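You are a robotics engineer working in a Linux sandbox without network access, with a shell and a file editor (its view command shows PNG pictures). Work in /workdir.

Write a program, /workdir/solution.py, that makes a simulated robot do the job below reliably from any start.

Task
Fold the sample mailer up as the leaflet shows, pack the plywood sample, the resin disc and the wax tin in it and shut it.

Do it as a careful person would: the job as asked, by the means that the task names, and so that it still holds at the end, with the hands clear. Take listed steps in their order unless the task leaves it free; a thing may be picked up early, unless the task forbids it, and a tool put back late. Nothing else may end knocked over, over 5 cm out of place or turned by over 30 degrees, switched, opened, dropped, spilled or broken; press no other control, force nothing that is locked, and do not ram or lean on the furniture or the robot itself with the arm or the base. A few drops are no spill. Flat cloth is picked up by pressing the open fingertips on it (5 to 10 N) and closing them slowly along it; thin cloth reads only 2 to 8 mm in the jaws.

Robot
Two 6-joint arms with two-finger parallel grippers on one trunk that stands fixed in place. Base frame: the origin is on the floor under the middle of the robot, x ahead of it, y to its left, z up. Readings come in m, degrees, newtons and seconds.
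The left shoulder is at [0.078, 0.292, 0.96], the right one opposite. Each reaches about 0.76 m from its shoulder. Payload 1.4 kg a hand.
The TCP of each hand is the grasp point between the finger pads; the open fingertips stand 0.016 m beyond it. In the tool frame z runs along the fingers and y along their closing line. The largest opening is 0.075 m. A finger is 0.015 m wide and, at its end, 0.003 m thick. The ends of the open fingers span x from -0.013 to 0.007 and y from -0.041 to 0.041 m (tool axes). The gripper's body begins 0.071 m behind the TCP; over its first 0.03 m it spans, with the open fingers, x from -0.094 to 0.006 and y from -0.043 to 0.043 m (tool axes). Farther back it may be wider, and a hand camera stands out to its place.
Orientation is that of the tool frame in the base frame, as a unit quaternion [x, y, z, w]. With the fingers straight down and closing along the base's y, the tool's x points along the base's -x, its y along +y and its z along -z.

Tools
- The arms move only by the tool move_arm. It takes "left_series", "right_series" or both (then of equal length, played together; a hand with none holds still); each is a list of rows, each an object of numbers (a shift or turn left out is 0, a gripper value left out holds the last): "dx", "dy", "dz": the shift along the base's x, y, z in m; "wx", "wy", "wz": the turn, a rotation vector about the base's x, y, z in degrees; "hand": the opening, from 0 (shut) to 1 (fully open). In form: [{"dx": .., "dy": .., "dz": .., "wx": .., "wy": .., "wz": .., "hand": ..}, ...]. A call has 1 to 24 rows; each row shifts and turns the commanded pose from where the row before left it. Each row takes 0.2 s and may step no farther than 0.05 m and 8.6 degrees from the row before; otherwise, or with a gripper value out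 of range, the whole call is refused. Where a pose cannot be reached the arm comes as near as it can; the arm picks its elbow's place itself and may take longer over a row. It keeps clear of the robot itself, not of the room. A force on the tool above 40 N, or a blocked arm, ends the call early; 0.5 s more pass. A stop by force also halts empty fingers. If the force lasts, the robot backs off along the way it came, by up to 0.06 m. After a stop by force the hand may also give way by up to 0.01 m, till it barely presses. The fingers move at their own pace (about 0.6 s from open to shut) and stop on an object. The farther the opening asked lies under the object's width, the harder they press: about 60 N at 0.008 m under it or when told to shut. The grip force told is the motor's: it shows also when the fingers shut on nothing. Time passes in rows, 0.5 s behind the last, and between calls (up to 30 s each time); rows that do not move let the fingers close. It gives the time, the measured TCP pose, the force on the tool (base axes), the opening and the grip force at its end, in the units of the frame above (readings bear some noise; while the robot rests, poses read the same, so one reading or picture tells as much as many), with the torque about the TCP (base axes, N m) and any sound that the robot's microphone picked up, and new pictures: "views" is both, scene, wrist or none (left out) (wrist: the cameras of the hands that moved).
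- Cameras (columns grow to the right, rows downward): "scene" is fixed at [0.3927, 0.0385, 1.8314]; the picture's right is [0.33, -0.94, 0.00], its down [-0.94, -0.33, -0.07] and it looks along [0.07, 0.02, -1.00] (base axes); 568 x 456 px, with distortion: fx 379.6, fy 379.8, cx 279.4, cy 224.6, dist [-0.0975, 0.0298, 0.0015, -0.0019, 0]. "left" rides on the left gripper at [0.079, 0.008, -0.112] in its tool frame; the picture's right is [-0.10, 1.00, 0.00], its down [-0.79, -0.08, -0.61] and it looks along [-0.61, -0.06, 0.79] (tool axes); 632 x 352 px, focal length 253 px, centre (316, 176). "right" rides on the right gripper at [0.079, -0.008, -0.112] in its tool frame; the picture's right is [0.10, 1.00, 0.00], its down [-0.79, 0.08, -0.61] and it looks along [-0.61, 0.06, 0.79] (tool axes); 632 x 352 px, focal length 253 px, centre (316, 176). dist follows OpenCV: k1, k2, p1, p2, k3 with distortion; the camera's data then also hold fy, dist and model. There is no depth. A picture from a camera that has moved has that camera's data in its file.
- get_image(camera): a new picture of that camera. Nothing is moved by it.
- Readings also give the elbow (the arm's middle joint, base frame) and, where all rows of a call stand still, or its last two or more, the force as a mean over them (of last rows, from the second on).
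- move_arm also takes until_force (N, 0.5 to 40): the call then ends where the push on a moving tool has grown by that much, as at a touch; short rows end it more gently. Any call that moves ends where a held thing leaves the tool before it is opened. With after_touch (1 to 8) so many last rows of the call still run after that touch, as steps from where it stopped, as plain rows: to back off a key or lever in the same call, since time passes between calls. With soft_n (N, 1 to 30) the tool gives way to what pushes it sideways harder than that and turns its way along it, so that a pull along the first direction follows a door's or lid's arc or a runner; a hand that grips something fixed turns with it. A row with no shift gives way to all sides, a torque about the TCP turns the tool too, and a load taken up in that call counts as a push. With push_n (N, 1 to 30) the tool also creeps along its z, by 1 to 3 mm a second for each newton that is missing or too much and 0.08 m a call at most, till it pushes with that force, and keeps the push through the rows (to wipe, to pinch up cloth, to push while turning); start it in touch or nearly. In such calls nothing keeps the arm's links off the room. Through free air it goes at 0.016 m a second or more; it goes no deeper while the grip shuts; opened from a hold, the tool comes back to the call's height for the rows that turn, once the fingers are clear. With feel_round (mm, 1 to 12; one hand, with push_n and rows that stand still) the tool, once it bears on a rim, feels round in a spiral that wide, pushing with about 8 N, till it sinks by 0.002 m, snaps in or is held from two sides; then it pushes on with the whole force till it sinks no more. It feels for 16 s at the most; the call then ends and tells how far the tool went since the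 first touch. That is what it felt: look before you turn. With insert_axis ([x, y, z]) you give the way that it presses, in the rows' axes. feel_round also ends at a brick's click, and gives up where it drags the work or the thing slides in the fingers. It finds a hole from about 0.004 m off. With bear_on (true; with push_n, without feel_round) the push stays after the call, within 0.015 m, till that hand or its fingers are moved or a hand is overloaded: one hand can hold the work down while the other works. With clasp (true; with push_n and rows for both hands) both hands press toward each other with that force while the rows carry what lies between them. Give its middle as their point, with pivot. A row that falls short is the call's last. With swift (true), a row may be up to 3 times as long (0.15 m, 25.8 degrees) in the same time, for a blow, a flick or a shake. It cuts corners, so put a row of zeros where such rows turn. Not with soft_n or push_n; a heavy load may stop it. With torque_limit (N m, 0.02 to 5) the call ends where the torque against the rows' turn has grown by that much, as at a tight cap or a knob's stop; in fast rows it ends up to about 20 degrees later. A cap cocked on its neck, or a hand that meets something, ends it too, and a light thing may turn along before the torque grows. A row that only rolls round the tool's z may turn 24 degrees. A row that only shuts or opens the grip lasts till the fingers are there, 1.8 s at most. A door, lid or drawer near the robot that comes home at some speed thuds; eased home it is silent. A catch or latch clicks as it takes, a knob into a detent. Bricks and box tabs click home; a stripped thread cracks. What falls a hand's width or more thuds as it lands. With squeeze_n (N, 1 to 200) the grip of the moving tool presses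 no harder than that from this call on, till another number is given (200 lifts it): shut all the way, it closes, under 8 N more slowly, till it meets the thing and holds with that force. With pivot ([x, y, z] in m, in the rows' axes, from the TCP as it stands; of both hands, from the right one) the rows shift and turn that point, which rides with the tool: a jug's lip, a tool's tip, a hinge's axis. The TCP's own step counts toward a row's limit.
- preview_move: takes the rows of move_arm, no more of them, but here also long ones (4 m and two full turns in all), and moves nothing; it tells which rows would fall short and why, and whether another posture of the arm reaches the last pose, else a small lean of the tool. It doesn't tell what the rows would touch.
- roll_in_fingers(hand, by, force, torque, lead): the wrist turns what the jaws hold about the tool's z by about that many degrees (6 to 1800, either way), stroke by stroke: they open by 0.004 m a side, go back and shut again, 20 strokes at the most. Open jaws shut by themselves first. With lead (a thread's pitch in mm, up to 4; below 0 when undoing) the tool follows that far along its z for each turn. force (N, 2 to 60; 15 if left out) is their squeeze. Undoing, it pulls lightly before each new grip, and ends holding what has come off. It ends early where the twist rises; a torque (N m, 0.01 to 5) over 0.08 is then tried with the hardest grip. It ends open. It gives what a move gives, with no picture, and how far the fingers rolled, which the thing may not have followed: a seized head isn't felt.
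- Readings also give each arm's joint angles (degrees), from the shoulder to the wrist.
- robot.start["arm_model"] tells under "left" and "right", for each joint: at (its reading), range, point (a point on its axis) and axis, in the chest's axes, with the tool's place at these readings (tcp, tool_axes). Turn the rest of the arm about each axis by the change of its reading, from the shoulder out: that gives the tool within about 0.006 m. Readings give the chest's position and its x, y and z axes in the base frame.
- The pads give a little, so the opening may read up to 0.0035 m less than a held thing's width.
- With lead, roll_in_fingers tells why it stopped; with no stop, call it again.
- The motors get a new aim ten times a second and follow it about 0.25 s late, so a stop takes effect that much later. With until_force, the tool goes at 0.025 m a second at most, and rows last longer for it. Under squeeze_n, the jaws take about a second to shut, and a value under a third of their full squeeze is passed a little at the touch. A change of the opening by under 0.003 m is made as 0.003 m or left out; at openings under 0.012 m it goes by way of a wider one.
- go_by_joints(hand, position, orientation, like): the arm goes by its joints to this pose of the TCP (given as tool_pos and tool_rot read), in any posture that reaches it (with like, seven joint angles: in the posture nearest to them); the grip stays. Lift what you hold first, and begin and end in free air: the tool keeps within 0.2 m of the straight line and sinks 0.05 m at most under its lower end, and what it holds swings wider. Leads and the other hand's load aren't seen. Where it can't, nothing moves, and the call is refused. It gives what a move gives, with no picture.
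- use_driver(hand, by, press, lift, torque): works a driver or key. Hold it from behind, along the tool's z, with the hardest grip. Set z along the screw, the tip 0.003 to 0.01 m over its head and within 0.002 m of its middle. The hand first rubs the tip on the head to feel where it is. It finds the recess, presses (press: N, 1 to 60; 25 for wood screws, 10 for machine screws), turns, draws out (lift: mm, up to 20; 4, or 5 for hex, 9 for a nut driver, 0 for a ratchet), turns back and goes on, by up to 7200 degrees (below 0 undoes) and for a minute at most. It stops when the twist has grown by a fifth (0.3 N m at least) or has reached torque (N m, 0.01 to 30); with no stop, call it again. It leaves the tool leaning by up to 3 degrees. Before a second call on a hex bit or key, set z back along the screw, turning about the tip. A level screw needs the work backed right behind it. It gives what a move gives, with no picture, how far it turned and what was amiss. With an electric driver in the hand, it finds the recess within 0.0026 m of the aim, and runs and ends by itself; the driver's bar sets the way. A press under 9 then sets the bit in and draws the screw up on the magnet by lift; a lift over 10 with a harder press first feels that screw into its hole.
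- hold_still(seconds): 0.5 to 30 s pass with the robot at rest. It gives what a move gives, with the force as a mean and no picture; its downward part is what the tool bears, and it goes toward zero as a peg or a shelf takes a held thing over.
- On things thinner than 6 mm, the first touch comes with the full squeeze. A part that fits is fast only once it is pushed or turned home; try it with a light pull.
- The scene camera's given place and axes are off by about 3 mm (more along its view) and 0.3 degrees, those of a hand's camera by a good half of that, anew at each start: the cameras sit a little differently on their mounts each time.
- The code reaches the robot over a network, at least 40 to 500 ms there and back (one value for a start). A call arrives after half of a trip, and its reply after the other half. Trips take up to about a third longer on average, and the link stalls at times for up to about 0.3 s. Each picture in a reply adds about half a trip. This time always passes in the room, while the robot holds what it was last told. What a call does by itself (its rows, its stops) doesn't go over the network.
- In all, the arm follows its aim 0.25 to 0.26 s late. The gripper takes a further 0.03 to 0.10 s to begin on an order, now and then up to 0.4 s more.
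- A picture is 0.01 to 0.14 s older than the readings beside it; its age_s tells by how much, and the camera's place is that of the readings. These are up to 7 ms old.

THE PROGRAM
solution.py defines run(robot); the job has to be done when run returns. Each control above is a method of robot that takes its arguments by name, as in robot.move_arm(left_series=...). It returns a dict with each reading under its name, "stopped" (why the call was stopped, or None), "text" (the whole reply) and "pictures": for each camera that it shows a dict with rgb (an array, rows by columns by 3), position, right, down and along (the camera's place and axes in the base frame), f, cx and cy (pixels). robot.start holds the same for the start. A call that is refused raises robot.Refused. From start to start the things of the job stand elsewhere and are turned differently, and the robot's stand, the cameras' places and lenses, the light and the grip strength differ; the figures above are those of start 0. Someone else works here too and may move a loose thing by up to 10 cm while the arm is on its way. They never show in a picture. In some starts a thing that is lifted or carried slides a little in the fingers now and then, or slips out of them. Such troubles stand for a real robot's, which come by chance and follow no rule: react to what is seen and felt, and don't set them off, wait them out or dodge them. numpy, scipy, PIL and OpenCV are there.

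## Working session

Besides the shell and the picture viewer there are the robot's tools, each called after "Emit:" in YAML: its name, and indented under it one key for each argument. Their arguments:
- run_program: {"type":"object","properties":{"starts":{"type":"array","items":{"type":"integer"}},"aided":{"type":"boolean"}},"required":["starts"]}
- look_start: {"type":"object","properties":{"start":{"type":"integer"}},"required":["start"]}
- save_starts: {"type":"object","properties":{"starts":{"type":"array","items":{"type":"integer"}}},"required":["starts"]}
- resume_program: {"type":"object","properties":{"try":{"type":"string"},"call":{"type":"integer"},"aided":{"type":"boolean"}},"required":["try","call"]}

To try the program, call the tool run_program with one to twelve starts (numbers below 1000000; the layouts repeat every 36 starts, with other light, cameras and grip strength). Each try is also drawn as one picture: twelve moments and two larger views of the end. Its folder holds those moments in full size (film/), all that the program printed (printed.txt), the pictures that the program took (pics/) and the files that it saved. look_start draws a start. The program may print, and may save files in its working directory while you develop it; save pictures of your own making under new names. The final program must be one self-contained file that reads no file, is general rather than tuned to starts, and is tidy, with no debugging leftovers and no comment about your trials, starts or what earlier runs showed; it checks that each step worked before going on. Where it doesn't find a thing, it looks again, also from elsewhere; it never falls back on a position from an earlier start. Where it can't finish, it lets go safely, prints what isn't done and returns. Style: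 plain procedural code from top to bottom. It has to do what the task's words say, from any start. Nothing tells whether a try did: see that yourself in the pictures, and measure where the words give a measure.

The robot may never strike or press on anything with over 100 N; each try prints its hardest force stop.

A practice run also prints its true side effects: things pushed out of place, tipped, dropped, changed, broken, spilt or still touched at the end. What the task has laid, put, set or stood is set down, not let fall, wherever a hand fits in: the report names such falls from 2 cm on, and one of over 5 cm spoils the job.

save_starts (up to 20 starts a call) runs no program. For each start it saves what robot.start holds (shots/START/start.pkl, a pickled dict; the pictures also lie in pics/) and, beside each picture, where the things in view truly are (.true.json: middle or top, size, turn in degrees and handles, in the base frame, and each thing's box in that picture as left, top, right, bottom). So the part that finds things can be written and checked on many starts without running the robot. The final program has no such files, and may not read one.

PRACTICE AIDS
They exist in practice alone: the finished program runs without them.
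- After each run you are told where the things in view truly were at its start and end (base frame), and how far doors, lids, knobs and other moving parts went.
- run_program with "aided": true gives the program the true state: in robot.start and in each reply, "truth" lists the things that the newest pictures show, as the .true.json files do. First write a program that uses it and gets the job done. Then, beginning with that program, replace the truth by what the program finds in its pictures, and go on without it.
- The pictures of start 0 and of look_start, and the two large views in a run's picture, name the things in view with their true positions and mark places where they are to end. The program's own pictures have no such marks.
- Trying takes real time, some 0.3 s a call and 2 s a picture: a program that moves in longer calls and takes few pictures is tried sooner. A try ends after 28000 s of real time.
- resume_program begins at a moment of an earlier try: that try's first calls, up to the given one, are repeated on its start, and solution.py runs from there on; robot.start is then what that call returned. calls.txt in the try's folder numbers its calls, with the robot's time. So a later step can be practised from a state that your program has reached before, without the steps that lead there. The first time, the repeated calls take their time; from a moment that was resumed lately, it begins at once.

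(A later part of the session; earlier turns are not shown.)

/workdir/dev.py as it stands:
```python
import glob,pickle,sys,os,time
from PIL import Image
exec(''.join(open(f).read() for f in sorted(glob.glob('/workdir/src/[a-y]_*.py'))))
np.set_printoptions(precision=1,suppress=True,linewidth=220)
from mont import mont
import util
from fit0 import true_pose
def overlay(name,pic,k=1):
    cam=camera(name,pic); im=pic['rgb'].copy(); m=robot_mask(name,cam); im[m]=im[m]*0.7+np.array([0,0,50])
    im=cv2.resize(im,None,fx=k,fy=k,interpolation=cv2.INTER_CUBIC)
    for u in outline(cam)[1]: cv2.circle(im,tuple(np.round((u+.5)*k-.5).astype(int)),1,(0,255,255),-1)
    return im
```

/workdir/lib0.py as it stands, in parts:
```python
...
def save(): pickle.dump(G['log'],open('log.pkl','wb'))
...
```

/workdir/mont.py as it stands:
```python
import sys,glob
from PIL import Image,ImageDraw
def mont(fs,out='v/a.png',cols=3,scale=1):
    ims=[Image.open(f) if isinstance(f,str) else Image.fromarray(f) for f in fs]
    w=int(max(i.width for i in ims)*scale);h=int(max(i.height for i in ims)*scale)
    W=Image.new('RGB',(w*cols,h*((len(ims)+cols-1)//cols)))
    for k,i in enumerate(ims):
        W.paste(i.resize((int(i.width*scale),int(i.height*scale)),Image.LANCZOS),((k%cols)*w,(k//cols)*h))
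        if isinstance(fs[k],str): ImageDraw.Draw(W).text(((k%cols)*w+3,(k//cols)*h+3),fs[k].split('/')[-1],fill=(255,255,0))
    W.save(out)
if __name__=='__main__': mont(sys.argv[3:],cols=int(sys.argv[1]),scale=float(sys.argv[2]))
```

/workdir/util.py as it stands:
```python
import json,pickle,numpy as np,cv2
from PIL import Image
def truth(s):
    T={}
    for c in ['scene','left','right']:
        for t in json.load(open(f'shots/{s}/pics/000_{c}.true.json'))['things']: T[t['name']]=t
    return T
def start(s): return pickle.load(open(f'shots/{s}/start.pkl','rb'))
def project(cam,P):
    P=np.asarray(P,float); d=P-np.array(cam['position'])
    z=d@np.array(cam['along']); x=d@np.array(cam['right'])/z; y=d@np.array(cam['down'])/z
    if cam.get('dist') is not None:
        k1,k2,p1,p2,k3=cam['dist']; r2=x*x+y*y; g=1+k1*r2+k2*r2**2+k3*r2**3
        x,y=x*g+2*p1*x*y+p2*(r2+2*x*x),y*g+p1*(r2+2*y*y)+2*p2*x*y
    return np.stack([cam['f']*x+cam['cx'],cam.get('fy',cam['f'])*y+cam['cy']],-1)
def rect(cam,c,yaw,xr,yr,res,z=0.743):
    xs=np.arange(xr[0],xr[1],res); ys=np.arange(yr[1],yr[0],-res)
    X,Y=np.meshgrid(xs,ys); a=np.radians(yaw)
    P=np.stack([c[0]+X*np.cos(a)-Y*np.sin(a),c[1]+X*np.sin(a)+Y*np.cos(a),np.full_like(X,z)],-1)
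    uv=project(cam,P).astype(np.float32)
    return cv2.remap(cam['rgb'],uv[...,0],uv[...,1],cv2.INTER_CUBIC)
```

View /workdir/v/a.png

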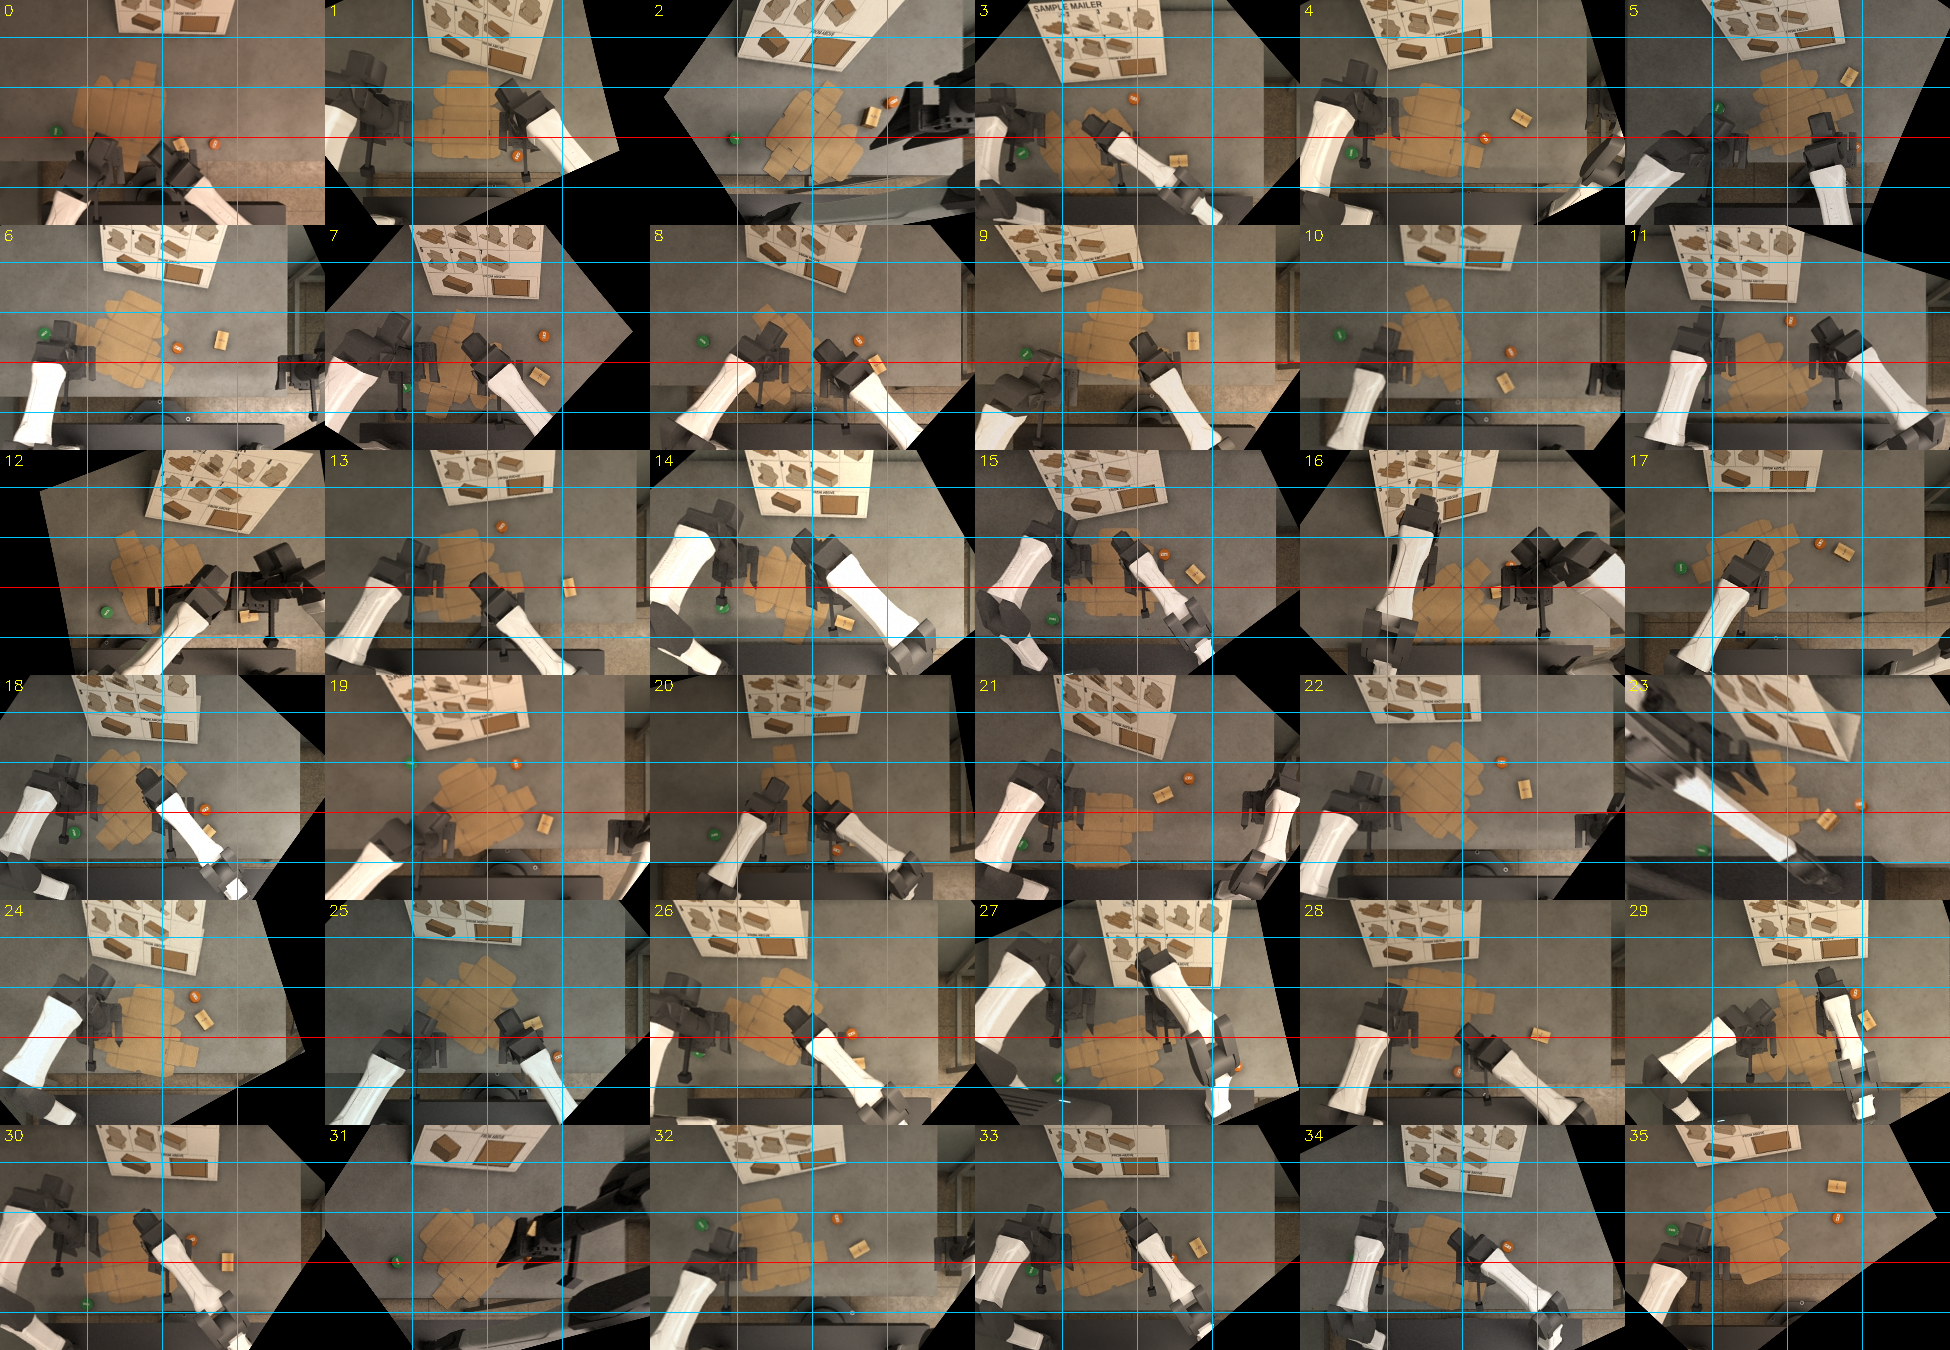

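View /workdir/v/b.png

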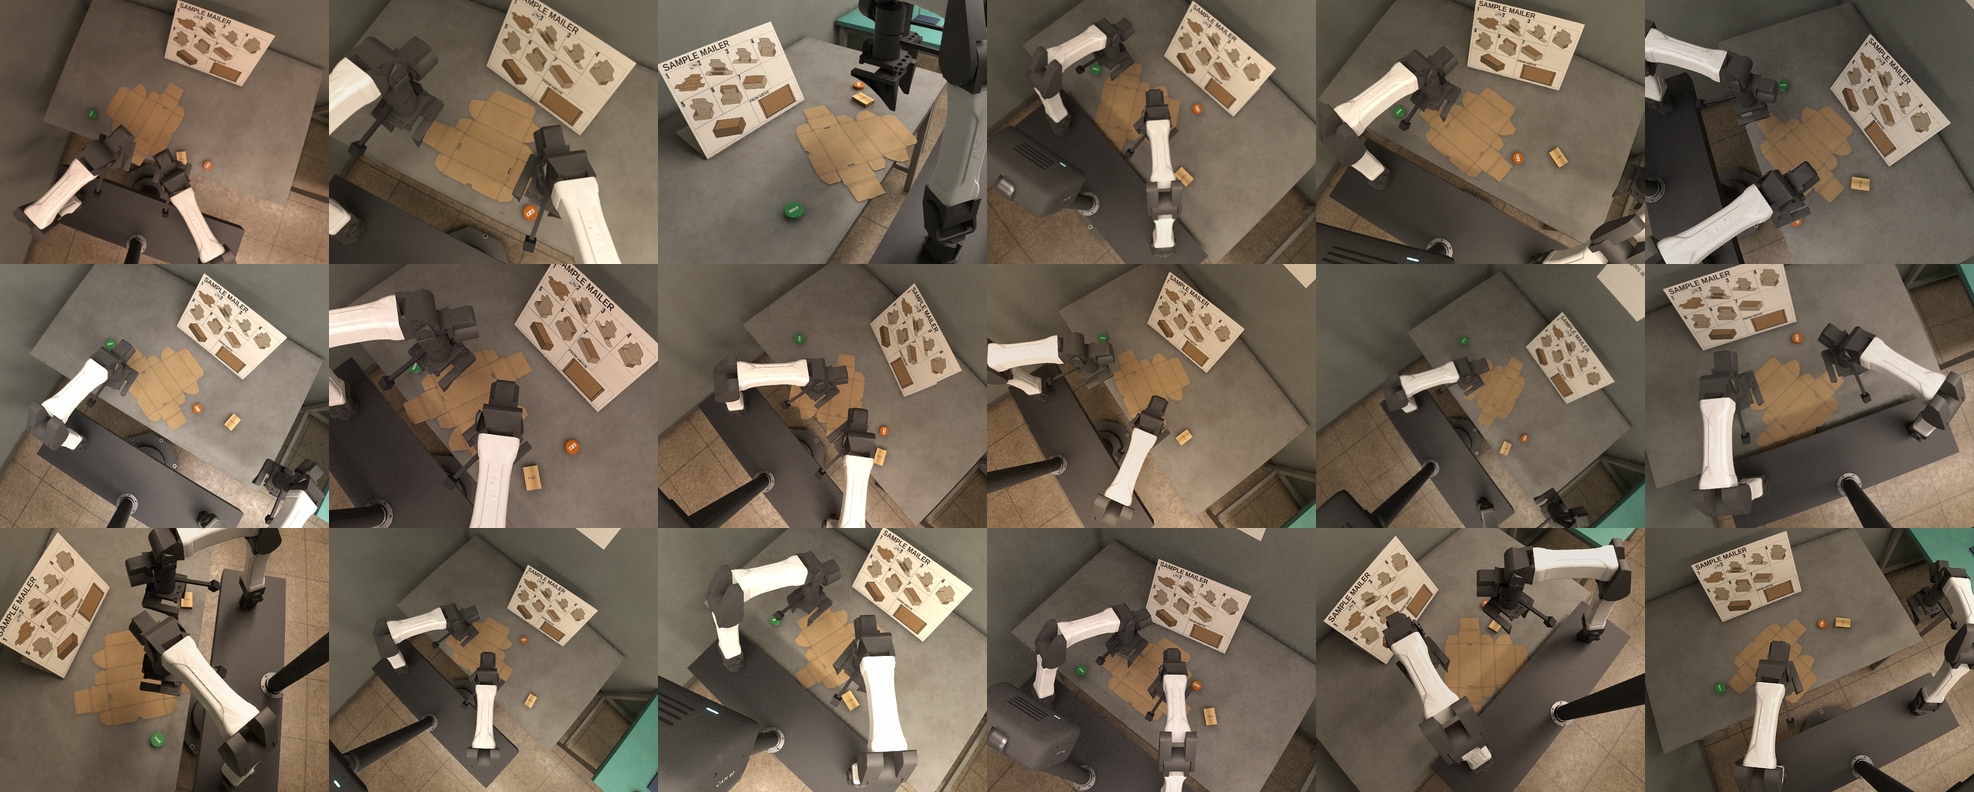

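```bash
cd /workdir && ls runs | head -30; for r in 010 011 012 013 014; do for d in runs/${r}_*; do echo "== $d"; cut -c1-260 $d/printed.txt | head -42; done; done
```

```text
003_start1
004_start1
004_start15
005_start15
006_start15
007_start15
008_start15
009_start15
010_start15
011_start15
012_start15
013_start15
014_start15
015_start14
016_start14
017_start14
018_start14
019_start14
020_start14
021_start14
022_start14
023_start14
024_start13
024_start15
024_start30
025_start15
026_start15
027_start15
028_start15
029_start15
== runs/010_start15
{'left': (-130, -15), 'right': (130, -15)} 9 9
#9 10s/13 pressed L [129.3 -15.1   4.5] F[-5.4  3.1 26.5] o0 R [129.5 -16.8   3.3] F[-3.8 -3.7  8.9] o0 LT=0.9 M[393.  75. 741.] -89 t0
   !! 10 stopped in row 6 (left hand): the force on the tool passed its limit at 40 N (the readings are from after the stop); the commanded pose is now the measured one ['stops so far: 1, the hardest at 40 N', 'stopped in row 6 (left hand): the force on the to
#10 12s/18 slid L [113.6 -23.4   8.4] F[-1.7  0.7  2. ] o0 R [134.6  -7.6   3.9] F[2.7 1.3 2.1] o0 front=0.3 LT=1.1 RT=0.9 M[397.  72. 742.] -86 t0
   !! 11 None ['stops so far: 1, the hardest at 40 N']
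   pic 12 left 0.0
   pic 13 right 0.0
   est  [370.  20.   0.] 
#13 15s/23 end front=0.3 RT=0.9 M[397.  71. 742.] -86 t0
{'left': (-130, -15), 'right': (130, -15)} 9 9
   !! 14 None ['stops so far: 1, the hardest at 40 N']
   !! 15 None ['stops so far: 1, the hardest at 40 N']
   !! 16 None ['stops so far: 1, the hardest at 40 N']
#16 20s/28 pressed L [127.1 -22.9   2.9] F[-5.5  5.6 30.6] o0 R [130.6 -10.4   2.4] F[-4.  -3.8 15.2] o0 front=0.3 LT=1.2 RT=0.9 M[397.  71. 742.] -86 t0
   !! 17 stopped in row 11 (left hand): the force on the tool passed its limit at 40 N (the readings are from after the stop); the commanded pose is now the measured one ['stops so far: 2, the hardest at 40 N', 'stopped in row 11 (left hand): the force on the 
#17 23s/34 slid L [ 71.2 -62.7   8.3] F[-0.8  0.6  7.1] o0 R [140.6  28.7   3.6] F[2.9 0.6 3.9] o0 front=0.6 LFE=0.6 LBE=0.4 LT=0.8 RFE=0.3 RBE=0.3 RT=1.0 M[402.  60. 741.] -72 t0
   !! 18 None ['stops so far: 2, the hardest at 40 N']
   pic 19 left 0.0
   pic 20 right 0.0
   est  [370.  20.   0.] 
#20 25s/38 end front=0.6 RFE=0.3 RBE=0.3 RT=1.0 M[401.  59. 742.] -71 t0
{'left': (-130, -15), 'right': (130, -15)} 9 9
   !! 21 None ['stops so far: 2, the hardest at 40 N']
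   !! 22 None ['stops so far: 2, the hardest at 40 N']
   !! 23 None ['stops so far: 2, the hardest at 40 N']
#23 30s/43 pressed L [129.6 -24.7   2.4] F[-2.2  6.2 32. ] o0 R [127.9 -10.4   2.5] F[-3.5 -3.5 11.3] o0 front=0.6 LBE=0.4 LT=1.3 RFE=0.3 RBE=0.3 RT=1.0 M[401.  59. 741.] -71 t0
   !! 24 stopped in row 3 (left hand): the force on the tool passed its limit at 44 N (the readings are from after the stop); the commanded pose is now the measured one ['stops so far: 3, the hardest at 44 N', 'stopped in row 3 (left hand): the force on the to
#24 31s/46 slid L [128.  -23.6   5.7] F[-4.8  4.  21.1] o0 R [127.6 -10.8   3.7] F[-3.2 -2.7  3.8] o0 front=0.6 LBE=0.4 LT=1.5 RFE=0.3 RBE=0.3 RT=1.0 M[401.  59. 742.] -71 t0
   !! 25 None ['stops so far: 3, the hardest at 44 N']
   pic 26 left 0.0
   pic 27 right 0.0
   est  [370.  20.   0.] 
#27 33s/50 end front=0.6 RFE=0.3 RBE=0.3 RT=1.0 M[401.  52. 742.] -69 t0
   checkpoint 27
   !! 28 None ['left hand out of reach, approached as far as the arm can: row 7 (row 7: the arm would meet the other arm; short by 0.011 m and 1.0 degrees)', 'right hand out of reach, approached as far as the arm can: row 7 (row 7: the arm would meet the other
   !! 31 None ['right hand out of reach, approached as far as the arm can: row 1 (row 1: the arm would meet the other arm; short by 0.006 m and 3.0 degrees)', 'stops so far: 3, the hardest at 44 N']
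#31 38s/55 hold R [44.5 30.  52.3] F[ 3.3  0.9 -0.8] o0 front=0.6 LBE=0.4 LT=1.1 RFE=0.3 RBE=0.3 RT=1.0 M[401.  52. 742.] -69 t0
   !! 32 None ['left hand out of reach, approached as far as the arm can: row 1 (row 1: the arm would meet the other arm; short by 0.004 m and 0.0 degrees)', 'stops so far: 3, the hardest at 44 N']
#32 38s/56   touch 6.0 L [51.6 -1.9 38. ] F[-4.7  2.7  0.8] o30 front=0.6 LBE=0.4 LT=1.1 RFE=0.3 RBE=0.3 RT=1.0 M[401.  52. 742.] -69 t0
left z0 49.86648453887305
   !! 33 None ['stops so far: 3, the hardest at 44 N']
   !! 34 None ['stops so far: 3, the hardest at 44 N']
== runs/011_start15
{'left': (-130, -15), 'right': (130, -15)} 9 9
#9 10s/13 pressed L [129.4 -14.6  11.6] F[ 0.  -1.   0.7] o0 R [129.2 -16.5  13.2] F[ 0.2 -0.6  2.3] o0  M[393.  75. 741.] -89 t0
#10 12s/16 pressed L [129.3 -13.5   8.6] F[-0.8 -0.6  2.1] o0 R [127.9 -16.4   8.1] F[-2.4 -1.7  0. ] o0  M[393.  75. 741.] -89 t0
#11 16s/24 slid L [ -61.8 -153.4   17.6] F[-2.5  2.2  1.6] o0 R [ 71.6 104.7   7.7] F[-6.3 -4.   0.9] o0  M[379.  54. 742.] -66 t0
#12 17s/25 lifted L [ -61.4 -154.7   74.6] F[ 0.5 -0.7 -3.7] o0 R [ 70.2 104.1  63.3] F[ 0.6 -0.9 -1.2] o0  M[379.  54. 742.] -66 t0
#13 17s/27 end  M[379.  54. 742.] -66 t0
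   est  [378.   53.4 -64.6] 
{'left': (-130, -15), 'right': (130, -15)} 9 9
#18 22s/32 pressed L [130.9 -15.2  12.9] F[-2.2  0.   0.8] o0 R [128.9 -15.3  13. ] F[-0.4 -0.2  1.5] o0  M[379.  54. 742.] -66 t0
#19 24s/34 pressed L [130.2 -15.2  10.2] F[-1.9 -0.1  1. ] o0 R [127.8 -15.1   6.5] F[-1.1 -2.   1.8] o0  M[379.  54. 742.] -66 t0
#20 28s/42 slid L [  13.7 -145.5    7.8] F[ 0.2  0.8 -0.3] o0 R [95.6 90.5  2.5] F[-5.5 -3.7  1.7] o0 LFE=0.3 M[384.  63. 742.] -60 t0
#21 29s/43 lifted L [  14.  -148.2   64.4] F[ 0.5  0.3 -3.8] o0 R [92.5 94.2 57.5] F[-4.4 -2.8 -1.4] o0 LFE=0.3 M[384.  63. 742.] -60 t0
#22 29s/44 end LFE=0.3 M[384.  63. 742.] -60 t0
   est  [383.7  62.6 -58.3] 
{'left': (-130, -15), 'right': (130, -15)} 9 9
#27 34s/50 pressed L [128.4 -13.3  11.9] F[-0.7 -0.4  0.5] o0 R [130.9 -18.4  13.3] F[-1.2  0.1  1.1] o0 LFE=0.3 M[384.  63. 742.] -60 t0
#28 35s/51 pressed L [127.9 -13.    9.1] F[-3.4  0.8  1.5] o0 R [130.  -17.2   7.6] F[-3.  -1.2  1.5] o0 LFE=0.3 M[384.  63. 742.] -60 t0
#29 39s/59 slid L [  21.6 -150.1    6.5] F[-3.4  3.   0.6] o0 R [110.4  67.7   1.3] F[-5.  -4.3  1.2] o0  M[388.  73. 742.] -55 t0
#30 41s/60 lifted L [  22.4 -152.    61.3] F[ 0.4  0.8 -2. ] o0 R [109.4  71.2  55.3] F[ 9.2  4.2 -1.6] o0  M[388.  73. 742.] -55 t0
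#31 41s/62 end  M[388.  73. 742.] -55 t0
   est  [387.6  72.8 -53.2] 
   checkpoint 33
== runs/012_start15
#10 9s/14 (0, 0, 10) L [129.3   0.3  10.7] F[0.4 0.3 2.1] o0 R [129.9  -1.3  11.9] F[ 0.1 -0.3  1.5] o0  M[393.  75. 741.] -89 t0
#11 10s/14 (0, 0, 7) L [129.7  -1.    7.1] F[-2.7  2.2  1.2] o0 R [129.5  -1.1   8.3] F[ 1.  -0.8  0.6] o0  M[393.  75. 741.] -89 t0
#12 11s/15 (0, 0, 5) L [129.4  -1.1   5.1] F[-0.6  0.9  1.4] o0 R [129.9  -1.2   6.2] F[-1.5 -1.2  1.1] o0  M[393.  75. 741.] -89 t0
#13 12s/17 (0, 0, 3) L [129.8  -1.1   4.3] F[-0.4 -0.2  4.4] o0 R [129.1   0.3   4.2] F[ 1.   1.5 -0.8] o0  M[393.  75. 741.] -89 t0
#14 13s/19 (0, 0, 1) L [129.8  -1.1   3.6] F[ 3.  -1.2  9.3] o0 R [128.5  -0.1   3. ] F[-3.  -2.5  3.6] o0  M[393.  75. 741.] -89 t0
#15 14s/21 (0, 0, -1) L [129.8  -1.2   3.3] F[-1.3 -0.4 10.7] o0 R [129.    0.    2.7] F[2.6 2.9 6. ] o0  M[393.  75. 741.] -89 t0
#16 14s/22 (4, 0, -1) L [131.7  -0.8   3.5] F[ 1.9 -4.4 10.1] o0 R [130.    0.1   2.6] F[-3.3 -2.4  7.5] o0 LT=0.3 M[393.  75. 741.] -89 t0
#17 16s/24 (-4, 0, -1) L [129.1  -1.6   3.4] F[1.2 0.2 9.8] o0 R [127.3  -1.1   2.6] F[-2.6 -2.8  7.8] o0 LT=0.3 M[393.  75. 741.] -89 t0
#18 16s/26 (0, 4, -1) L [131.   -0.6   3.4] F[-1.9 -0.6 11. ] o0 R [129.6   0.8   2.5] F[-2.9  0.1  7.7] o0 LT=0.3 M[393.  75. 741.] -89 t0
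#19 17s/28 (0, -4, -1) L [129.5  -1.4   3.5] F[ 3.3 -2.3 10.1] o0 R [127.5  -1.3   2.5] F[ 4.4  2.9 10.1] o0 LT=0.3 RT=0.3 M[393.  75. 741.] -89 t0
#20 19s/31 (0, 0, 25) L [131.7  -1.   23.8] F[-0.2 -0.1 -3.1] o0 R [130.6  -0.5  22.6] F[ 3.9  3.5 -2.2] o0 LT=0.3 RT=0.3 M[393.  75. 742.] -89 t0
#24 23s/37 (0, 0, 10) L [129.7   1.    9.7] F[-0.7 -0.4  2.3] o0 R [128.9   0.2  10.1] F[-0.9 -0.1  3. ] o0 LT=0.3 RT=0.3 M[393.  75. 742.] -89 t0
#25 24s/38 (0, 0, 7) L [130.    0.9   6.2] F[-1.3  0.2  4. ] o0 R [130.1  -0.7   7.9] F[-0.1 -1.1  1. ] o0 LT=0.3 RT=0.3 M[393.  75. 741.] -89 t0
#26 24s/39 (0, 0, 5) L [129.2   0.6   6.2] F[2.6 1.2 8.1] o0 R [129.8  -0.6   4.9] F[-2.9 -1.3  0.7] o0 LT=0.3 RT=0.3 M[393.  75. 741.] -89 t0
#27 25s/41 (0, 0, 3) L [129.3   0.2   5.4] F[-4.   2.6 12.9] o0 R [130.   -0.3   4.5] F[ 1.7 -0.3  2.6] o0 LT=0.3 RT=0.3 M[393.  75. 741.] -89 t0
#28 26s/42 (0, 0, 1) L [129.3   0.1   4.9] F[-3.6  2.5 17.8] o0 R [130.1  -0.5   3.7] F[-1.7  0.   6.8] o0 LT=0.6 RT=0.3 M[393.  75. 741.] -89 t0
#29 27s/43 (0, 0, -1) L [129.4  -0.1   4.6] F[-1.   2.9 21.8] o0 R [130.1  -0.6   3.2] F[-1.1 -2.3 11.2] o0 LT=0.8 RT=0.3 M[393.  75. 741.] -89 t0
#30 28s/46 (4, 0, -1) L [130.1   0.2   4.6] F[-0.4  0.9 19.7] o0 R [131.1  -0.    3.5] F[-1.2 -0.3 10.2] o0 LT=0.8 RT=0.4 M[393.  75. 741.] -89 t0
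#31 29s/47 (-4, 0, -1) L [128.6   0.2   4.6] F[-2.8  5.2 22.9] o0 R [128.8  -1.3   3.1] F[-2.5 -5.2 13.4] o0 LT=0.8 RT=0.5 M[393.  75. 741.] -89 t0
#32 30s/49 (0, 4, -1) L [129.4   0.6   4.5] F[-4.3  1.6 20.2] o0 R [129.4  -0.6   3. ] F[-4.6 -2.6 12.2] o0 LT=0.8 RT=0.5 M[393.  75. 741.] -89 t0
#33 31s/51 (0, -4, -1) L [129.3   0.    5. ] F[ 0.9  3.9 18.4] o0 R [129.   -1.6   3.2] F[ 2.3 -2.7 13.7] o0 LT=0.8 RT=0.6 M[393.  75. 741.] -89 t0
#34 32s/53 (0, 0, 25) L [127.9  -1.2  24. ] F[ 0.2 -0.2 -2.1] o0 R [130.   -0.9  24. ] F[-1.  -1.2 -0.7] o0 LT=0.8 RT=0.6 M[393.  75. 742.] -89 t0
#38 37s/58 (0, 0, 10) L [128.7 -20.   10.5] F[0.6 1.2 2.2] o0 R [129.8 -22.   10.8] F[-0.8  0.8  2.7] o0 LT=0.8 RT=0.6 M[393.  75. 742.] -89 t0
#39 38s/59 (0, 0, 7) L [129.5 -20.8   7.7] F[-2.7  0.1  1.5] o0 R [129.6 -21.6   8. ] F[-1.3  0.1  0.9] o0 LT=0.8 RT=0.6 M[393.  75. 742.] -89 t0
#40 39s/61 (0, 0, 5) L [129.2 -20.1   5.7] F[-0.5  0.7  1.2] o0 R [130.5 -20.9   6.3] F[-2.6 -0.7  0.6] o0 LT=0.8 RT=0.6 M[393.  75. 742.] -89 t0
#41 40s/61 (0, 0, 3) L [129.6 -20.3   4.3] F[ 1.  -0.6  2.5] o0 R [130.5 -20.5   4.8] F[-2.4 -1.3  2.5] o0 LT=0.8 RT=0.6 M[393.  75. 742.] -89 t0
#42 41s/62 (0, 0, 1) L [128.8 -20.8   4.1] F[1.4 0.  5.5] o0 R [130.4 -20.2   2.7] F[-2.5 -1.2  1.1] o0 LT=0.8 RT=0.6 M[393.  75. 742.] -89 t0
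#43 42s/63 (0, 0, -1) L [128.1 -21.1   3.3] F[-0.9  2.6  9.1] o0 R [130.5 -20.5   1. ] F[0.2 0.3 2.5] o0 LT=0.8 RT=0.6 M[393.  75. 741.] -89 t0
#44 42s/65 (4, 0, -1) L [130.2 -20.3   3.9] F[ 3.  -0.1  5.5] o0 R [132.  -20.5   1.4] F[1.1 1.2 0.3] o0 LT=0.8 RT=0.6 M[393.  75. 742.] -89 t0
#45 44s/67 (-4, 0, -1) L [127.2 -21.4   3.1] F[ 1.8  7.6 13.1] o0 R [129.  -22.    0.6] F[-0.3 -4.2  3.7] o0 LT=0.8 RT=0.6 M[393.  75. 741.] -89 t0
#46 44s/68 (0, 4, -1) L [128.2 -21.    3.3] F[-2.2  2.4 11.2] o0 R [131.1 -20.1   0.9] F[-4.6 -1.2  1.9] o0 LT=0.8 RT=0.6 M[393.  75. 741.] -89 t0
#47 46s/70 (0, -4, -1) L [128.1 -21.3   3.5] F[ 4.4  3.6 10.2] o0 R [128.6 -20.2   0.7] F[ 4.1 -0.9  2.3] o0 LT=0.8 RT=0.6 M[393.  75. 741.] -89 t0
#48 47s/71 (0, 0, 25) L [128.6 -19.8  26. ] F[ 2.9  0.1 -2.9] o0 R [129.6 -21.3  25. ] F[-0.2  0.4 -1.5] o0 LT=0.8 RT=0.6 M[393.  75. 742.] -89 t0
#52 52s/77 (0, 0, 10) L [129.   20.9   9.7] F[-3.1  0.7  2. ] o0 R [130.5  18.4  11.5] F[-0.1 -0.4  2. ] o0 LT=0.8 RT=0.6 M[393.  75. 742.] -89 t0
#53 53s/78 (0, 0, 7) L [129.7  19.6   6.4] F[0.3 0.  2. ] o0 R [131.4  18.6   9.2] F[-0.5  0.1  1.4] o0 LT=0.8 RT=0.6 M[393.  75. 742.] -89 t0
#54 54s/79 (0, 0, 5) L [129.8  19.4   5.5] F[-1.7  0.3  6.1] o0 R [131.3  19.3   6.1] F[-2.6 -2.6  1. ] o0 LT=0.8 RT=0.6 M[393.  75. 742.] -89 t0
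#55 54s/80 (0, 0, 3) L [130.3  19.7   5.1] F[-4.4  0.2  7.6] o0 R [131.6  18.    4. ] F[-0.4  0.4  0.5] o0 LT=0.8 RT=0.6 M[393.  75. 741.] -89 t0
#56 55s/81 (0, 0, 1) L [131.1  20.2   4.1] F[-7.  -1.1 15.5] o0 R [131.6  17.9   2.1] F[-3.7 -3.6  4.9] o0 LT=0.8 RT=0.6 M[393.  75. 741.] -89 t0
#57 56s/83 (0, 0, -1) L [131.1  20.1   3.6] F[-11.9  -1.1  19.3] o0 R [132.   18.4   1.7] F[-2.8 -2.7  2.8] o0 LT=0.8 RT=0.6 M[393.  75. 741.] -89 t0
#58 57s/85 (4, 0, -1) L [132.5  21.9   3.5] F[-10.4  -5.7  22.2] o0 R [132.3  20.    2. ] F[-0.5  4.5  2.8] o0 LT=0.8 RT=0.6 M[395.  75. 741.] -90 t0
#59 58s/86 (-4, 0, -1) L [130.5  21.8   3.8] F[-9.2  0.8 17.1] o0 R [129.7  18.7   1.9] F[-3.6 -2.6  4.6] o0 LT=0.8 RT=0.6 M[395.  75. 741.] -90 t0
#60 59s/88 (0, 4, -1) L [132.1  25.4   3.7] F[-8.6 -4.9 18.9] o0 R [130.8  22.4   2.5] F[1.5 3.6 0.2] o0 LT=0.8 RT=0.6 M[397.  76. 741.] -90 t0
== runs/013_start15
{'left': (-130, -15), 'right': (130, -15)} 9 9
   !! 9 ["stopped in row 5 (left hand): the force on the tool changed by as much as was asked; the commanded pose now lies on the row's line, as far along as the tool got"]
   !! 10 ["stopped in row 3 (left hand): the force on the tool changed by as much as was asked; the commanded pose now lies on the row's line, as far along as the tool got"]
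   !! 11 ["stopped in row 2 (left hand): the force on the tool changed by as much as was asked; the commanded pose now lies on the row's line, as far along as the tool got"]
   !! 12 ["stopped in row 7 (right hand): the force on the tool changed by as much as was asked; the commanded pose now lies on the row's line, as far along as the tool got"]
   !! 13 ["stopped in row 3 (right hand): the force on the tool changed by as much as was asked; the commanded pose now lies on the row's line, as far along as the tool got"]
   !! 14 ["stopped in row 2 (right hand): the force on the tool changed by as much as was asked; the commanded pose now lies on the row's line, as far along as the tool got"]
#14 18s/21 touched {'left': np.float64(5.133068532023685), 'right': np.float64(2.4197702002933283)} L [128.3 -14.4   7.1] F[-1.   1.2  0.7] o0 R [128.5 -16.9   4.4] F[-0.8 -1.7  2.1] o0 LT=0.6 RT=0.3 M[393.  75. 742.] -89 t0
#15 19s/22 pressed L [128.9 -14.6   6.6] F[-1.9  0.7  3.9] o0 R [129.8 -16.1   3.2] F[-5.1 -3.8  8.9] o0 LT=0.6 RT=0.3 M[393.  75. 741.] -89 t0
#16 20s/24 slid [387.5  66.3 -66.1] L [105.5 -58.9   7.8] F[3.6 1.  0. ] o0 R [135.   21.3   4.3] F[-4.9 -1.3  1.4] o0 LT=0.5 RT=0.4 M[395.  73. 742.] -80 t0
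#17 22s/27 slid [381.7  57.5 -44.1] L [ 72.4 -92.9   7.6] F[ 2.2  5.5 11.8] o0 R [129.   51.    3.3] F[-6.4 -5.2  8.2] o0 LT=0.5 RT=0.5 M[394.  70. 741.] -70 t0
#18 24s/31 slid [375.8  48.8 -22. ] L [  39.3 -115.8    6.8] F[ 4.9 11.2 23. ] o0 R [110.7  78.7   3.3] F[-6.2 -8.  10.5] o0 LO=0.3 LT=0.5 RT=0.3 M[393.  70. 741.] -58 t0
   !! 19 ['stopped in row 3 (left hand): the force on the tool passed its limit at 40 N (the readings are from after the stop); the commanded pose is now the measured one']
#19 25s/34 slid [370.  40.   0.] L [  38.2 -115.4    7.6] F[0.  6.6 8. ] o0 R [107.   84.5   5.1] F[4.5 3.7 1.3] o0 LT=0.4 RT=0.4 M[394.  73. 741.] -55 t0
#21 26s/37 end LT=0.4 RT=0.4 M[393.  72. 742.] -54 t0
   est  [392.3  71.3 -52.7] 
{'left': (-190, 15), 'right': (130, -15)} 9 9
   !! 25 ["left hand out of reach, approached as far as the arm can: row 2 (row 2: the arm would meet the robot's body; short by 0.015 m and 0.0 degrees)"]
   !! 27 ["stopped in row 8 (right hand): the force on the tool changed by as much as was asked; the commanded pose now lies on the row's line, as far along as the tool got"]
   !! 28 ["stopped in row 3 (right hand): the force on the tool changed by as much as was asked; the commanded pose now lies on the row's line, as far along as the tool got"]
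   !! 29 ["stopped in row 3 (right hand): the force on the tool changed by as much as was asked; the commanded pose now lies on the row's line, as far along as the tool got"]
#29 38s/49 touched {'left': np.float64(11.907313672003738), 'right': np.float64(0.15863605928552715)} L [194.1  13.1  28.5] F[ 0.3  0.2 -0.7] o0 R [128.2 -14.8   2.4] F[1.4 0.1 1.6] o0 LT=0.4 RT=0.4 M[393.  72. 742.] -54 t0
#30 39s/50 pressed L [190.6  13.1  32.3] F[ 0.5  0.9 -2.5] o0 R [129.8 -15.1   1.8] F[-1.4  0.1  4.1] o0 LT=0.4 RT=0.4 M[393.  72. 742.] -54 t0
#31 40s/52 slid [386.7  63.5 -59.5] L [183.9  25.4  30.2] F[-1.9 -0.6  0.9] o0 R [130.4 -17.1   1.3] F[3.9 3.2 3.7] o0 LT=0.4 RT=0.4 M[393.  72. 742.] -55 t0
#32 41s/53 slid [381.1  55.7 -66.3] L [173.8  38.4  27.6] F[-1.8 -0.1  0.5] o0 R [130.1 -27.9   0.4] F[4.6 3.  6.7] o0 LT=0.4 RT=0.4 M[389.  68. 742.] -56 t0
#33 42s/55 slid [375.6  47.8 -73.2] L [161.3  52.1  24.2] F[-2.9  0.1  1.5] o0 R [128.1 -38.8  -0.3] F[5.4 2.5 9.5] o0 LT=0.4 RT=0.4 M[384.  65. 742.] -57 t0
#34 43s/56 slid [370.  40. -80.] L [146.3  63.3  22.4] F[-2.6  0.9  1.6] o0 R [124.6 -51.9  -1.2] F[5.6 2.6 8.4] o0 LT=0.4 RT=1.1 M[377.  61. 742.] -58 t0
#36 45s/59 end LT=0.4 RT=0.7 M[368.  53. 742.] -63 t0
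   est  [367.9  54.1 -61.8] 
{'left': (-130, -15), 'right': (130, -15)} 9 9
   !! 41 ["stopped in row 6 (left hand): the force on the tool changed by as much as was asked; the commanded pose now lies on the row's line, as far along as the tool got"]
   !! 42 ["stopped in row 2 (left hand): the force on the tool changed by as much as was asked; the commanded pose now lies on the row's line, as far along as the tool got"]
   !! 43 ["stopped in row 2 (left hand): the force on the tool changed by as much as was asked; the commanded pose now lies on the row's line, as far along as the tool got"]
   !! 44 ["stopped in row 8 (right hand): the force on the tool changed by as much as was asked; the commanded pose now lies on the row's line, as far along as the tool got"]
   !! 45 ["stopped in row 2 (right hand): the force on the tool changed by as much as was asked; the commanded pose now lies on the row's line, as far along as the tool got"]
   !! 46 ["stopped in row 2 (right hand): the force on the tool changed by as much as was asked; the commanded pose now lies on the row's line, as far along as the tool got"]
#46 57s/74 touched {'left': np.float64(4.111770764692324), 'right': np.float64(-0.5892356246403097)} L [131.6 -13.5   5.9] F[-0.5  0.4  1.4] o0 R [128.9 -18.3   1.4] F[2.3 0.9 1.4] o0 LT=0.8 RT=0.7 M[368.  53. 741.] -63 t0
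#47 58s/75 pressed L [131.3 -14.3   5.3] F[-4.   2.6 10. ] o0 R [130.  -17.9   0.9] F[0.9 0.7 4.8] o0 LT=0.8 RT=0.7 M[368.  53. 741.] -63 t0
#48 59s/77 slid [368.4  45.6 -46.3] L [124.3 -23.5   4.8] F[ 3.1 10.5 18.7] o0 R [134.   -7.3   0.4] F[-6.7 -3.8  8.3] o0 LT=1.2 RT=0.7 M[371.  52. 742.] -60 t0
#49 61s/80 slid [369.   37.  -30.9] L [106.8 -49.    4.6] F[ 3.7 14.1 25.5] o0 R [136.6  22.2   0.1] F[-6.5 -6.1  9.8] o0 front=0.3 LFE=0.4 LBE=0.3 LT=1.3 RT=0.9 M[376.  47. 742.] -51 t0
   !! 50 ['stopped in row 3 (left hand): the force on the tool passed its limit at 40 N (the readings are from after the stop); the commanded pose is now the measured one']
#50 62s/81 slid [369.5  28.5 -15.4] L [106.7 -48.    5.9] F[1.3 0.1 4. ] o0 R [137.6  25.6   1.2] F[3.3 1.8 1.9] o0 front=0.3 LFE=0.4 LBE=0.3 LT=1.3 RT=0.9 M[378.  47. 741.] -50 t0
== runs/014_start15
#11 14s/19 z 7.1 op 40 hand [29.9  2.4 -0.5] blank [ 1. 17.  0.] L [ 9.5 22.1  6.3] F[ 2.  -5.2  4.1] o40  M[394.  92. 741.] -90 t0
#16 21s/29 z 5.9 op 40 hand [-26.3  -1.2   1.1] blank [  0. -14.   1.] L [-5.5 19.   5.9] F[-4.4  5.4  5. ] o40  M[394.  79. 742.] -90 t0
#21 28s/40 z 6.9 op 0 hand [23.2  3.7 -0.1] blank [ 2. 12.  0.] L [ 3.8 23.3  6. ] F[ 1.2 -5.5  6.4] o0  M[396.  90. 741.] -90 t0
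#26 35s/51 z 8.0 op 30 hand [-24.6  -1.1  -0.3] blank [  0. -12.   0.] L [-5.3 18.6  7.1] F[-1.7  6.3 10.4] o30  M[396.  78. 741.] -90 t0
   !! 28 ['left hand out of reach, approached as far as the arm can: row 5 (row 5: the arm would meet the other arm; short by 0.004 m and 7.0 degrees)']
   !! 30 ['left hand out of reach, approached as far as the arm can: row 1 (row 1: the arm would meet the other arm; short by 0.003 m and 2.0 degrees)']
   !! 31 ['stopped in row 5 (left hand): the force on the tool passed its limit at 40 N (the readings are from after the stop); the commanded pose is now the measured one']
#31 42s/62 z -6.8 op 30 hand [ 3.1  0.5 -0.4] blank [1. 1. 0.] L [-14.8  19.2   6.9] F[ 0.8 -2.4  7.2] o30 RO=0.4 M[397.  79. 741.] -90 t0
#36 50s/72 z 7.2 op 0 hand [-36.1   1.5   1.4] blank [  4. -20.   0.] L [-12.3  21.4   7.2] F[-1.4  5.   2.8] o0  M[401.  59. 741.] -89 t0
#41 56s/82 z 9.3 op 0 hand [29.9  3.   0.4] blank [ 0. 13.  0.] L [ 9.5 22.6  8.8] F[ 3.  -4.   2.9] o0  M[401.  72. 741.] -89 t0
#46 64s/93 z 7.2 op 20 hand [-30.    1.3   1.3] blank [  2. -16.   0.] L [-9.2 19.4  7.2] F[-2.8  4.5  4.9] o20  M[403.  57. 741.] -89 t0
#51 73s/110 z 7.4 op 40 hand [29.6 -0.8 -0.8] blank [-1. 17.  0.] L [ 8.7 22.1  6.5] F[ 3.5 -6.2  5.1] o40  M[402.  73. 741.] -89 t0
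#56 79s/118 z 6.7 op 40 hand [-25.8  -1.4   0.3] blank [ 0. -8. -1.] L [-8.4 17.7  6.4] F[-5.9  6.2  2.2] o40  M[402.  66. 741.] -89 t0
```

```bash
cd /workdir && cat fit0.py; sed -n '/^def experiment/,$p' runs/014_*/solution.py | head -60
```

```text
from util import *
from geo import *
from scipy.optimize import least_squares
def outline():
    P=[];N=[]
    polys=[np.array(v[3],np.float32) for v in PAN.values()]
    for p in polys:
        for a,b in zip(p,np.roll(p,-1,0)):
            L=np.linalg.norm(b-a); t=(b-a)/L; n=np.array([t[1],-t[0]])
            for f in (np.arange(max(1,int(L/4)))+.5)/max(1,int(L/4)):
                q=a+f*(b-a); o=q+5*n
                if all(cv2.pointPolygonTest(pp,(float(o[0]),float(o[1])),True)<-0.5 for pp in polys): P.append(q);N.append(n)
    return np.array(P)/1000,np.array(N)
OP,ON=outline()
def feat(rgb):
    b=cv2.GaussianBlur(rgb.astype(np.float32),(0,0),0.8)
    return np.log((b[...,0]+8)/(b[...,2]+8)), b.max(-1)
def camx(cam,x,piv):
    R=Rot.from_rotvec(x[:3]).as_matrix(); c=dict(cam)
    for k in('right','down','along'): c[k]=R@np.array(cam[k])
    c['position']=piv+R@(np.array(cam['position'])-piv)+x[3:6]
    return c
def samp(F,uv): return cv2.remap(F,uv[...,0].astype(np.float32),uv[...,1].astype(np.float32),cv2.INTER_LINEAR,borderValue=np.nan)
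def fit(cam,c,yaw,piv,mask=None):
    a=np.radians(yaw);R=np.array([[np.cos(a),-np.sin(a)],[np.sin(a),np.cos(a)]])
    P=np.c_[OP@R.T+c[:2],np.full(len(OP),0.74+TH)]; N=np.c_[ON@R.T,np.zeros(len(OP))]
    F,V=feat(cam['rgb']); F[cv2.dilate((V<62).astype(np.uint8),np.ones((1,1)))>0]=np.nan
    if mask is not None: F[mask]=np.nan
    x=np.zeros(6)
    for rng in(30,30,20,12,8,5,3,3):
        cc=camx(cam,x,piv); front=(P-cc['position'])@cc['along']>0.03
        uv=project(cc,P); t=project(cc,P+0.001*np.c_[-N[:,1],N[:,0],N[:,2]])-uv; t/=np.linalg.norm(t,axis=1)[:,None]
        n=np.c_[t[:,1],-t[:,0]]; n*=np.sign(((project(cc,P+0.001*N)-uv)*n).sum(1))[:,None]
        s=np.arange(-rng-2,rng+2.1,.5); pr=samp(F,uv[:,None]+s[None,:,None]*n[:,None])
        g=np.nan_to_num(pr[:,:-6]-pr[:,6:]); g=np.where(np.nan_to_num(pr[:,:-6])>0.6,g,0); k=g.argmax(1); ok=(g.max(1)>0.25)&front
        d=s[3:-3][k]; tgt=uv+d[:,None]*n
        f=lambda x:np.r_[((project(camx(cam,x,piv),P[ok])-tgt[ok])*n[ok]).sum(1),x[:3]/0.06,x[3:]/0.01]
        x=least_squares(f,x,loss='cauchy',f_scale=max(0.7,rng/5),x_scale=[.01]*3+[.002]*3).x
    r=f(x)[:-6]
    return x,camx(cam,x,piv),ok.sum(),np.median(abs(r)),project(camx(cam,x,piv),P)
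def true_pose(T):
    m=T['sample mailer']; src=[[0,0]];dst=[m['centre'][:2]]
    nm={'front wall':(0,-75.3),'back wall':(0,75.6),'lid':(0,149.4),'tuck flap':(0,220)}
    for sd,s in(('left',-1),('right',1)):
        nm.update({sd+' inner wall':(s*191.3,0),sd+' wall top':(s*159.8,0),sd+' outer wall':(s*127.5,0),sd+' front ear':(s*114.9,-74),sd+' back ear':(s*114.9,74),sd+' lid wing':(s*107.8,149.2)})
    for k,v in nm.items():
        if 'sample mailer '+k in T and abs(T['sample mailer '+k]['now'])<1: src.append(np.array(v)/1000);dst.append(T['sample mailer '+k]['centre'][:2])
    a=np.array(src)@[1,1j];b=np.array(dst)@[1,1j]; z=((b-b.mean())*np.conj(a-a.mean())).sum();z/=abs(z);t=b.mean()-z*a.mean()
    return np.array([t.real,t.imag]),np.degrees(np.angle(z))
if __name__=='__main__':
  np.set_printoptions(precision=1,suppress=True,linewidth=200)
  from mont import mont
  ims=[];RI=[];D=[]
  for s in(1,15):
    c,yaw=true_pose(truth(s))
    for tag,r,l,rr in pickle.load(open(f'runs/004_start{s}/log.pkl','rb')):
        for h,cam in (r.get('pictures') or {}).items():
            if h=='scene':continue
            x,cc,n,e,uv=fit(cam,c,yaw,np.array(r[h+'_tool_pos']))
            print(s,h,np.array(r[h+'_joint angles']),'rot',np.degrees(x[:3]),'pos',x[3:]*1000,n,round(e,2))
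            im=cam['rgb'].copy()
            for u in uv:
                if abs(u).max()<2000: cv2.circle(im,(int(round(u[0])),int(round(u[1]))),1,(0,0,255),-1)
            if tag=='cal':
                ims.append(im); RI.append(rect(cc,c,yaw,(-0.26,0.26),(-0.14,0.28),0.0004,0.74+TH))
  mont(ims[:9],cols=3); np.save('v/ri.npy',np.array(RI))
def experiment(robot):
    aided_start(robot); S['edge']=190
    both=lambda *a,**k:{h:[at(h,*a,**k)] for h in HANDS}
    move(**both((150,0,120),held(100),0)); look('left','right')
    move(**both((140,0,50),held(180,10,0),0)); look('left','right')
    move(right=[at('right',(230,0,120),held(130),0)])
    sg=1
    for T,op,over,speed in ((held(180),40,2,40),(held(180),40,5,40),(held(180),0,3,40),(held(180,20,0),30,3,40),(held(180,15,180),30,3,40),(held(180,20,270),0,3,40),(held(180,20,0),0,3,40),(held(180,4,270),20,3,40),(held(180),40,3,10),(held(180),40,3,150)):
        P=lambda u,z:at('left',(u,20,z),T,op)
        move(left=[P(-sg*20,30),P(-sg*20,15)]); z=15-touch_down('left')-over
        move(left=[P(-sg*20,z)],speed=30); a=tip_of('left'); m0=np.array(truth_of(S['reply'])[0]['sample mailer']['centre'])*1000
        move(left=[P(sg*20,z)],speed=speed); b=tip_of('left'); m1=np.array(truth_of(S['reply'])[0]['sample mailer']['centre'])*1000
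        say(f'z {z+over:.1f} op {op} hand {b-a} blank {m1-m0}','left')
        move(left=[P(sg*20,30)]); sync(); sg=-sg
```

```bash
cd /workdir && cat > t2.py <<'E'
exec(open('dev.py').read())
import json
ims=[];rows={}
for s in range(36):
    st=util.start(s)
    for c in ('scene','left','right'):
        pic=st['pictures'][c]; rgb=pic['rgb'].astype(float)
        T={t['name']:t for t in json.load(open(f'shots/{s}/pics/000_{c}.true.json'))['things']}
        for n in ('plywood sample','resin disc','wax tin'):
            if n in T:
                t=T[n]; 
                l,tp,r,b=t['box'] if 'box' in t else [v for k,v in t.items() if 'box' in k][0]
                cx,cy=(l+r)/2,(tp+b)/2; h=max(r-l,b-tp)*0.9+4
                crop=cv2.getRectSubPix(pic['rgb'],(int(2*h),int(2*h)),(cx,cy))
                rows.setdefault((n,c=='scene'),[]).append(cv2.resize(crop,(80,80),interpolation=cv2.INTER_CUBIC))
out=[]
for k,v in sorted(rows.items()):
    v=v[:40]; v+= [v[0]*0]*(40-len(v)); out+= [np.hstack(v[:20]),np.hstack(v[20:])]
Image.fromarray(np.vstack(out)).save('v/a.png'); print(t)
E
python3 t2.py
```

```text
Traceback (most recent call last):
  File "/workdir/t2.py", line 12, in <module>
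    l,tp,r,b=t['box'] if 'box' in t else [v for k,v in t.items() if 'box' in k][0]
                                         ~~~~~~~~~~~~~~~~~~~~~~~~~~~~~~~~~~~~~~^^^
IndexError: list index out of range
```

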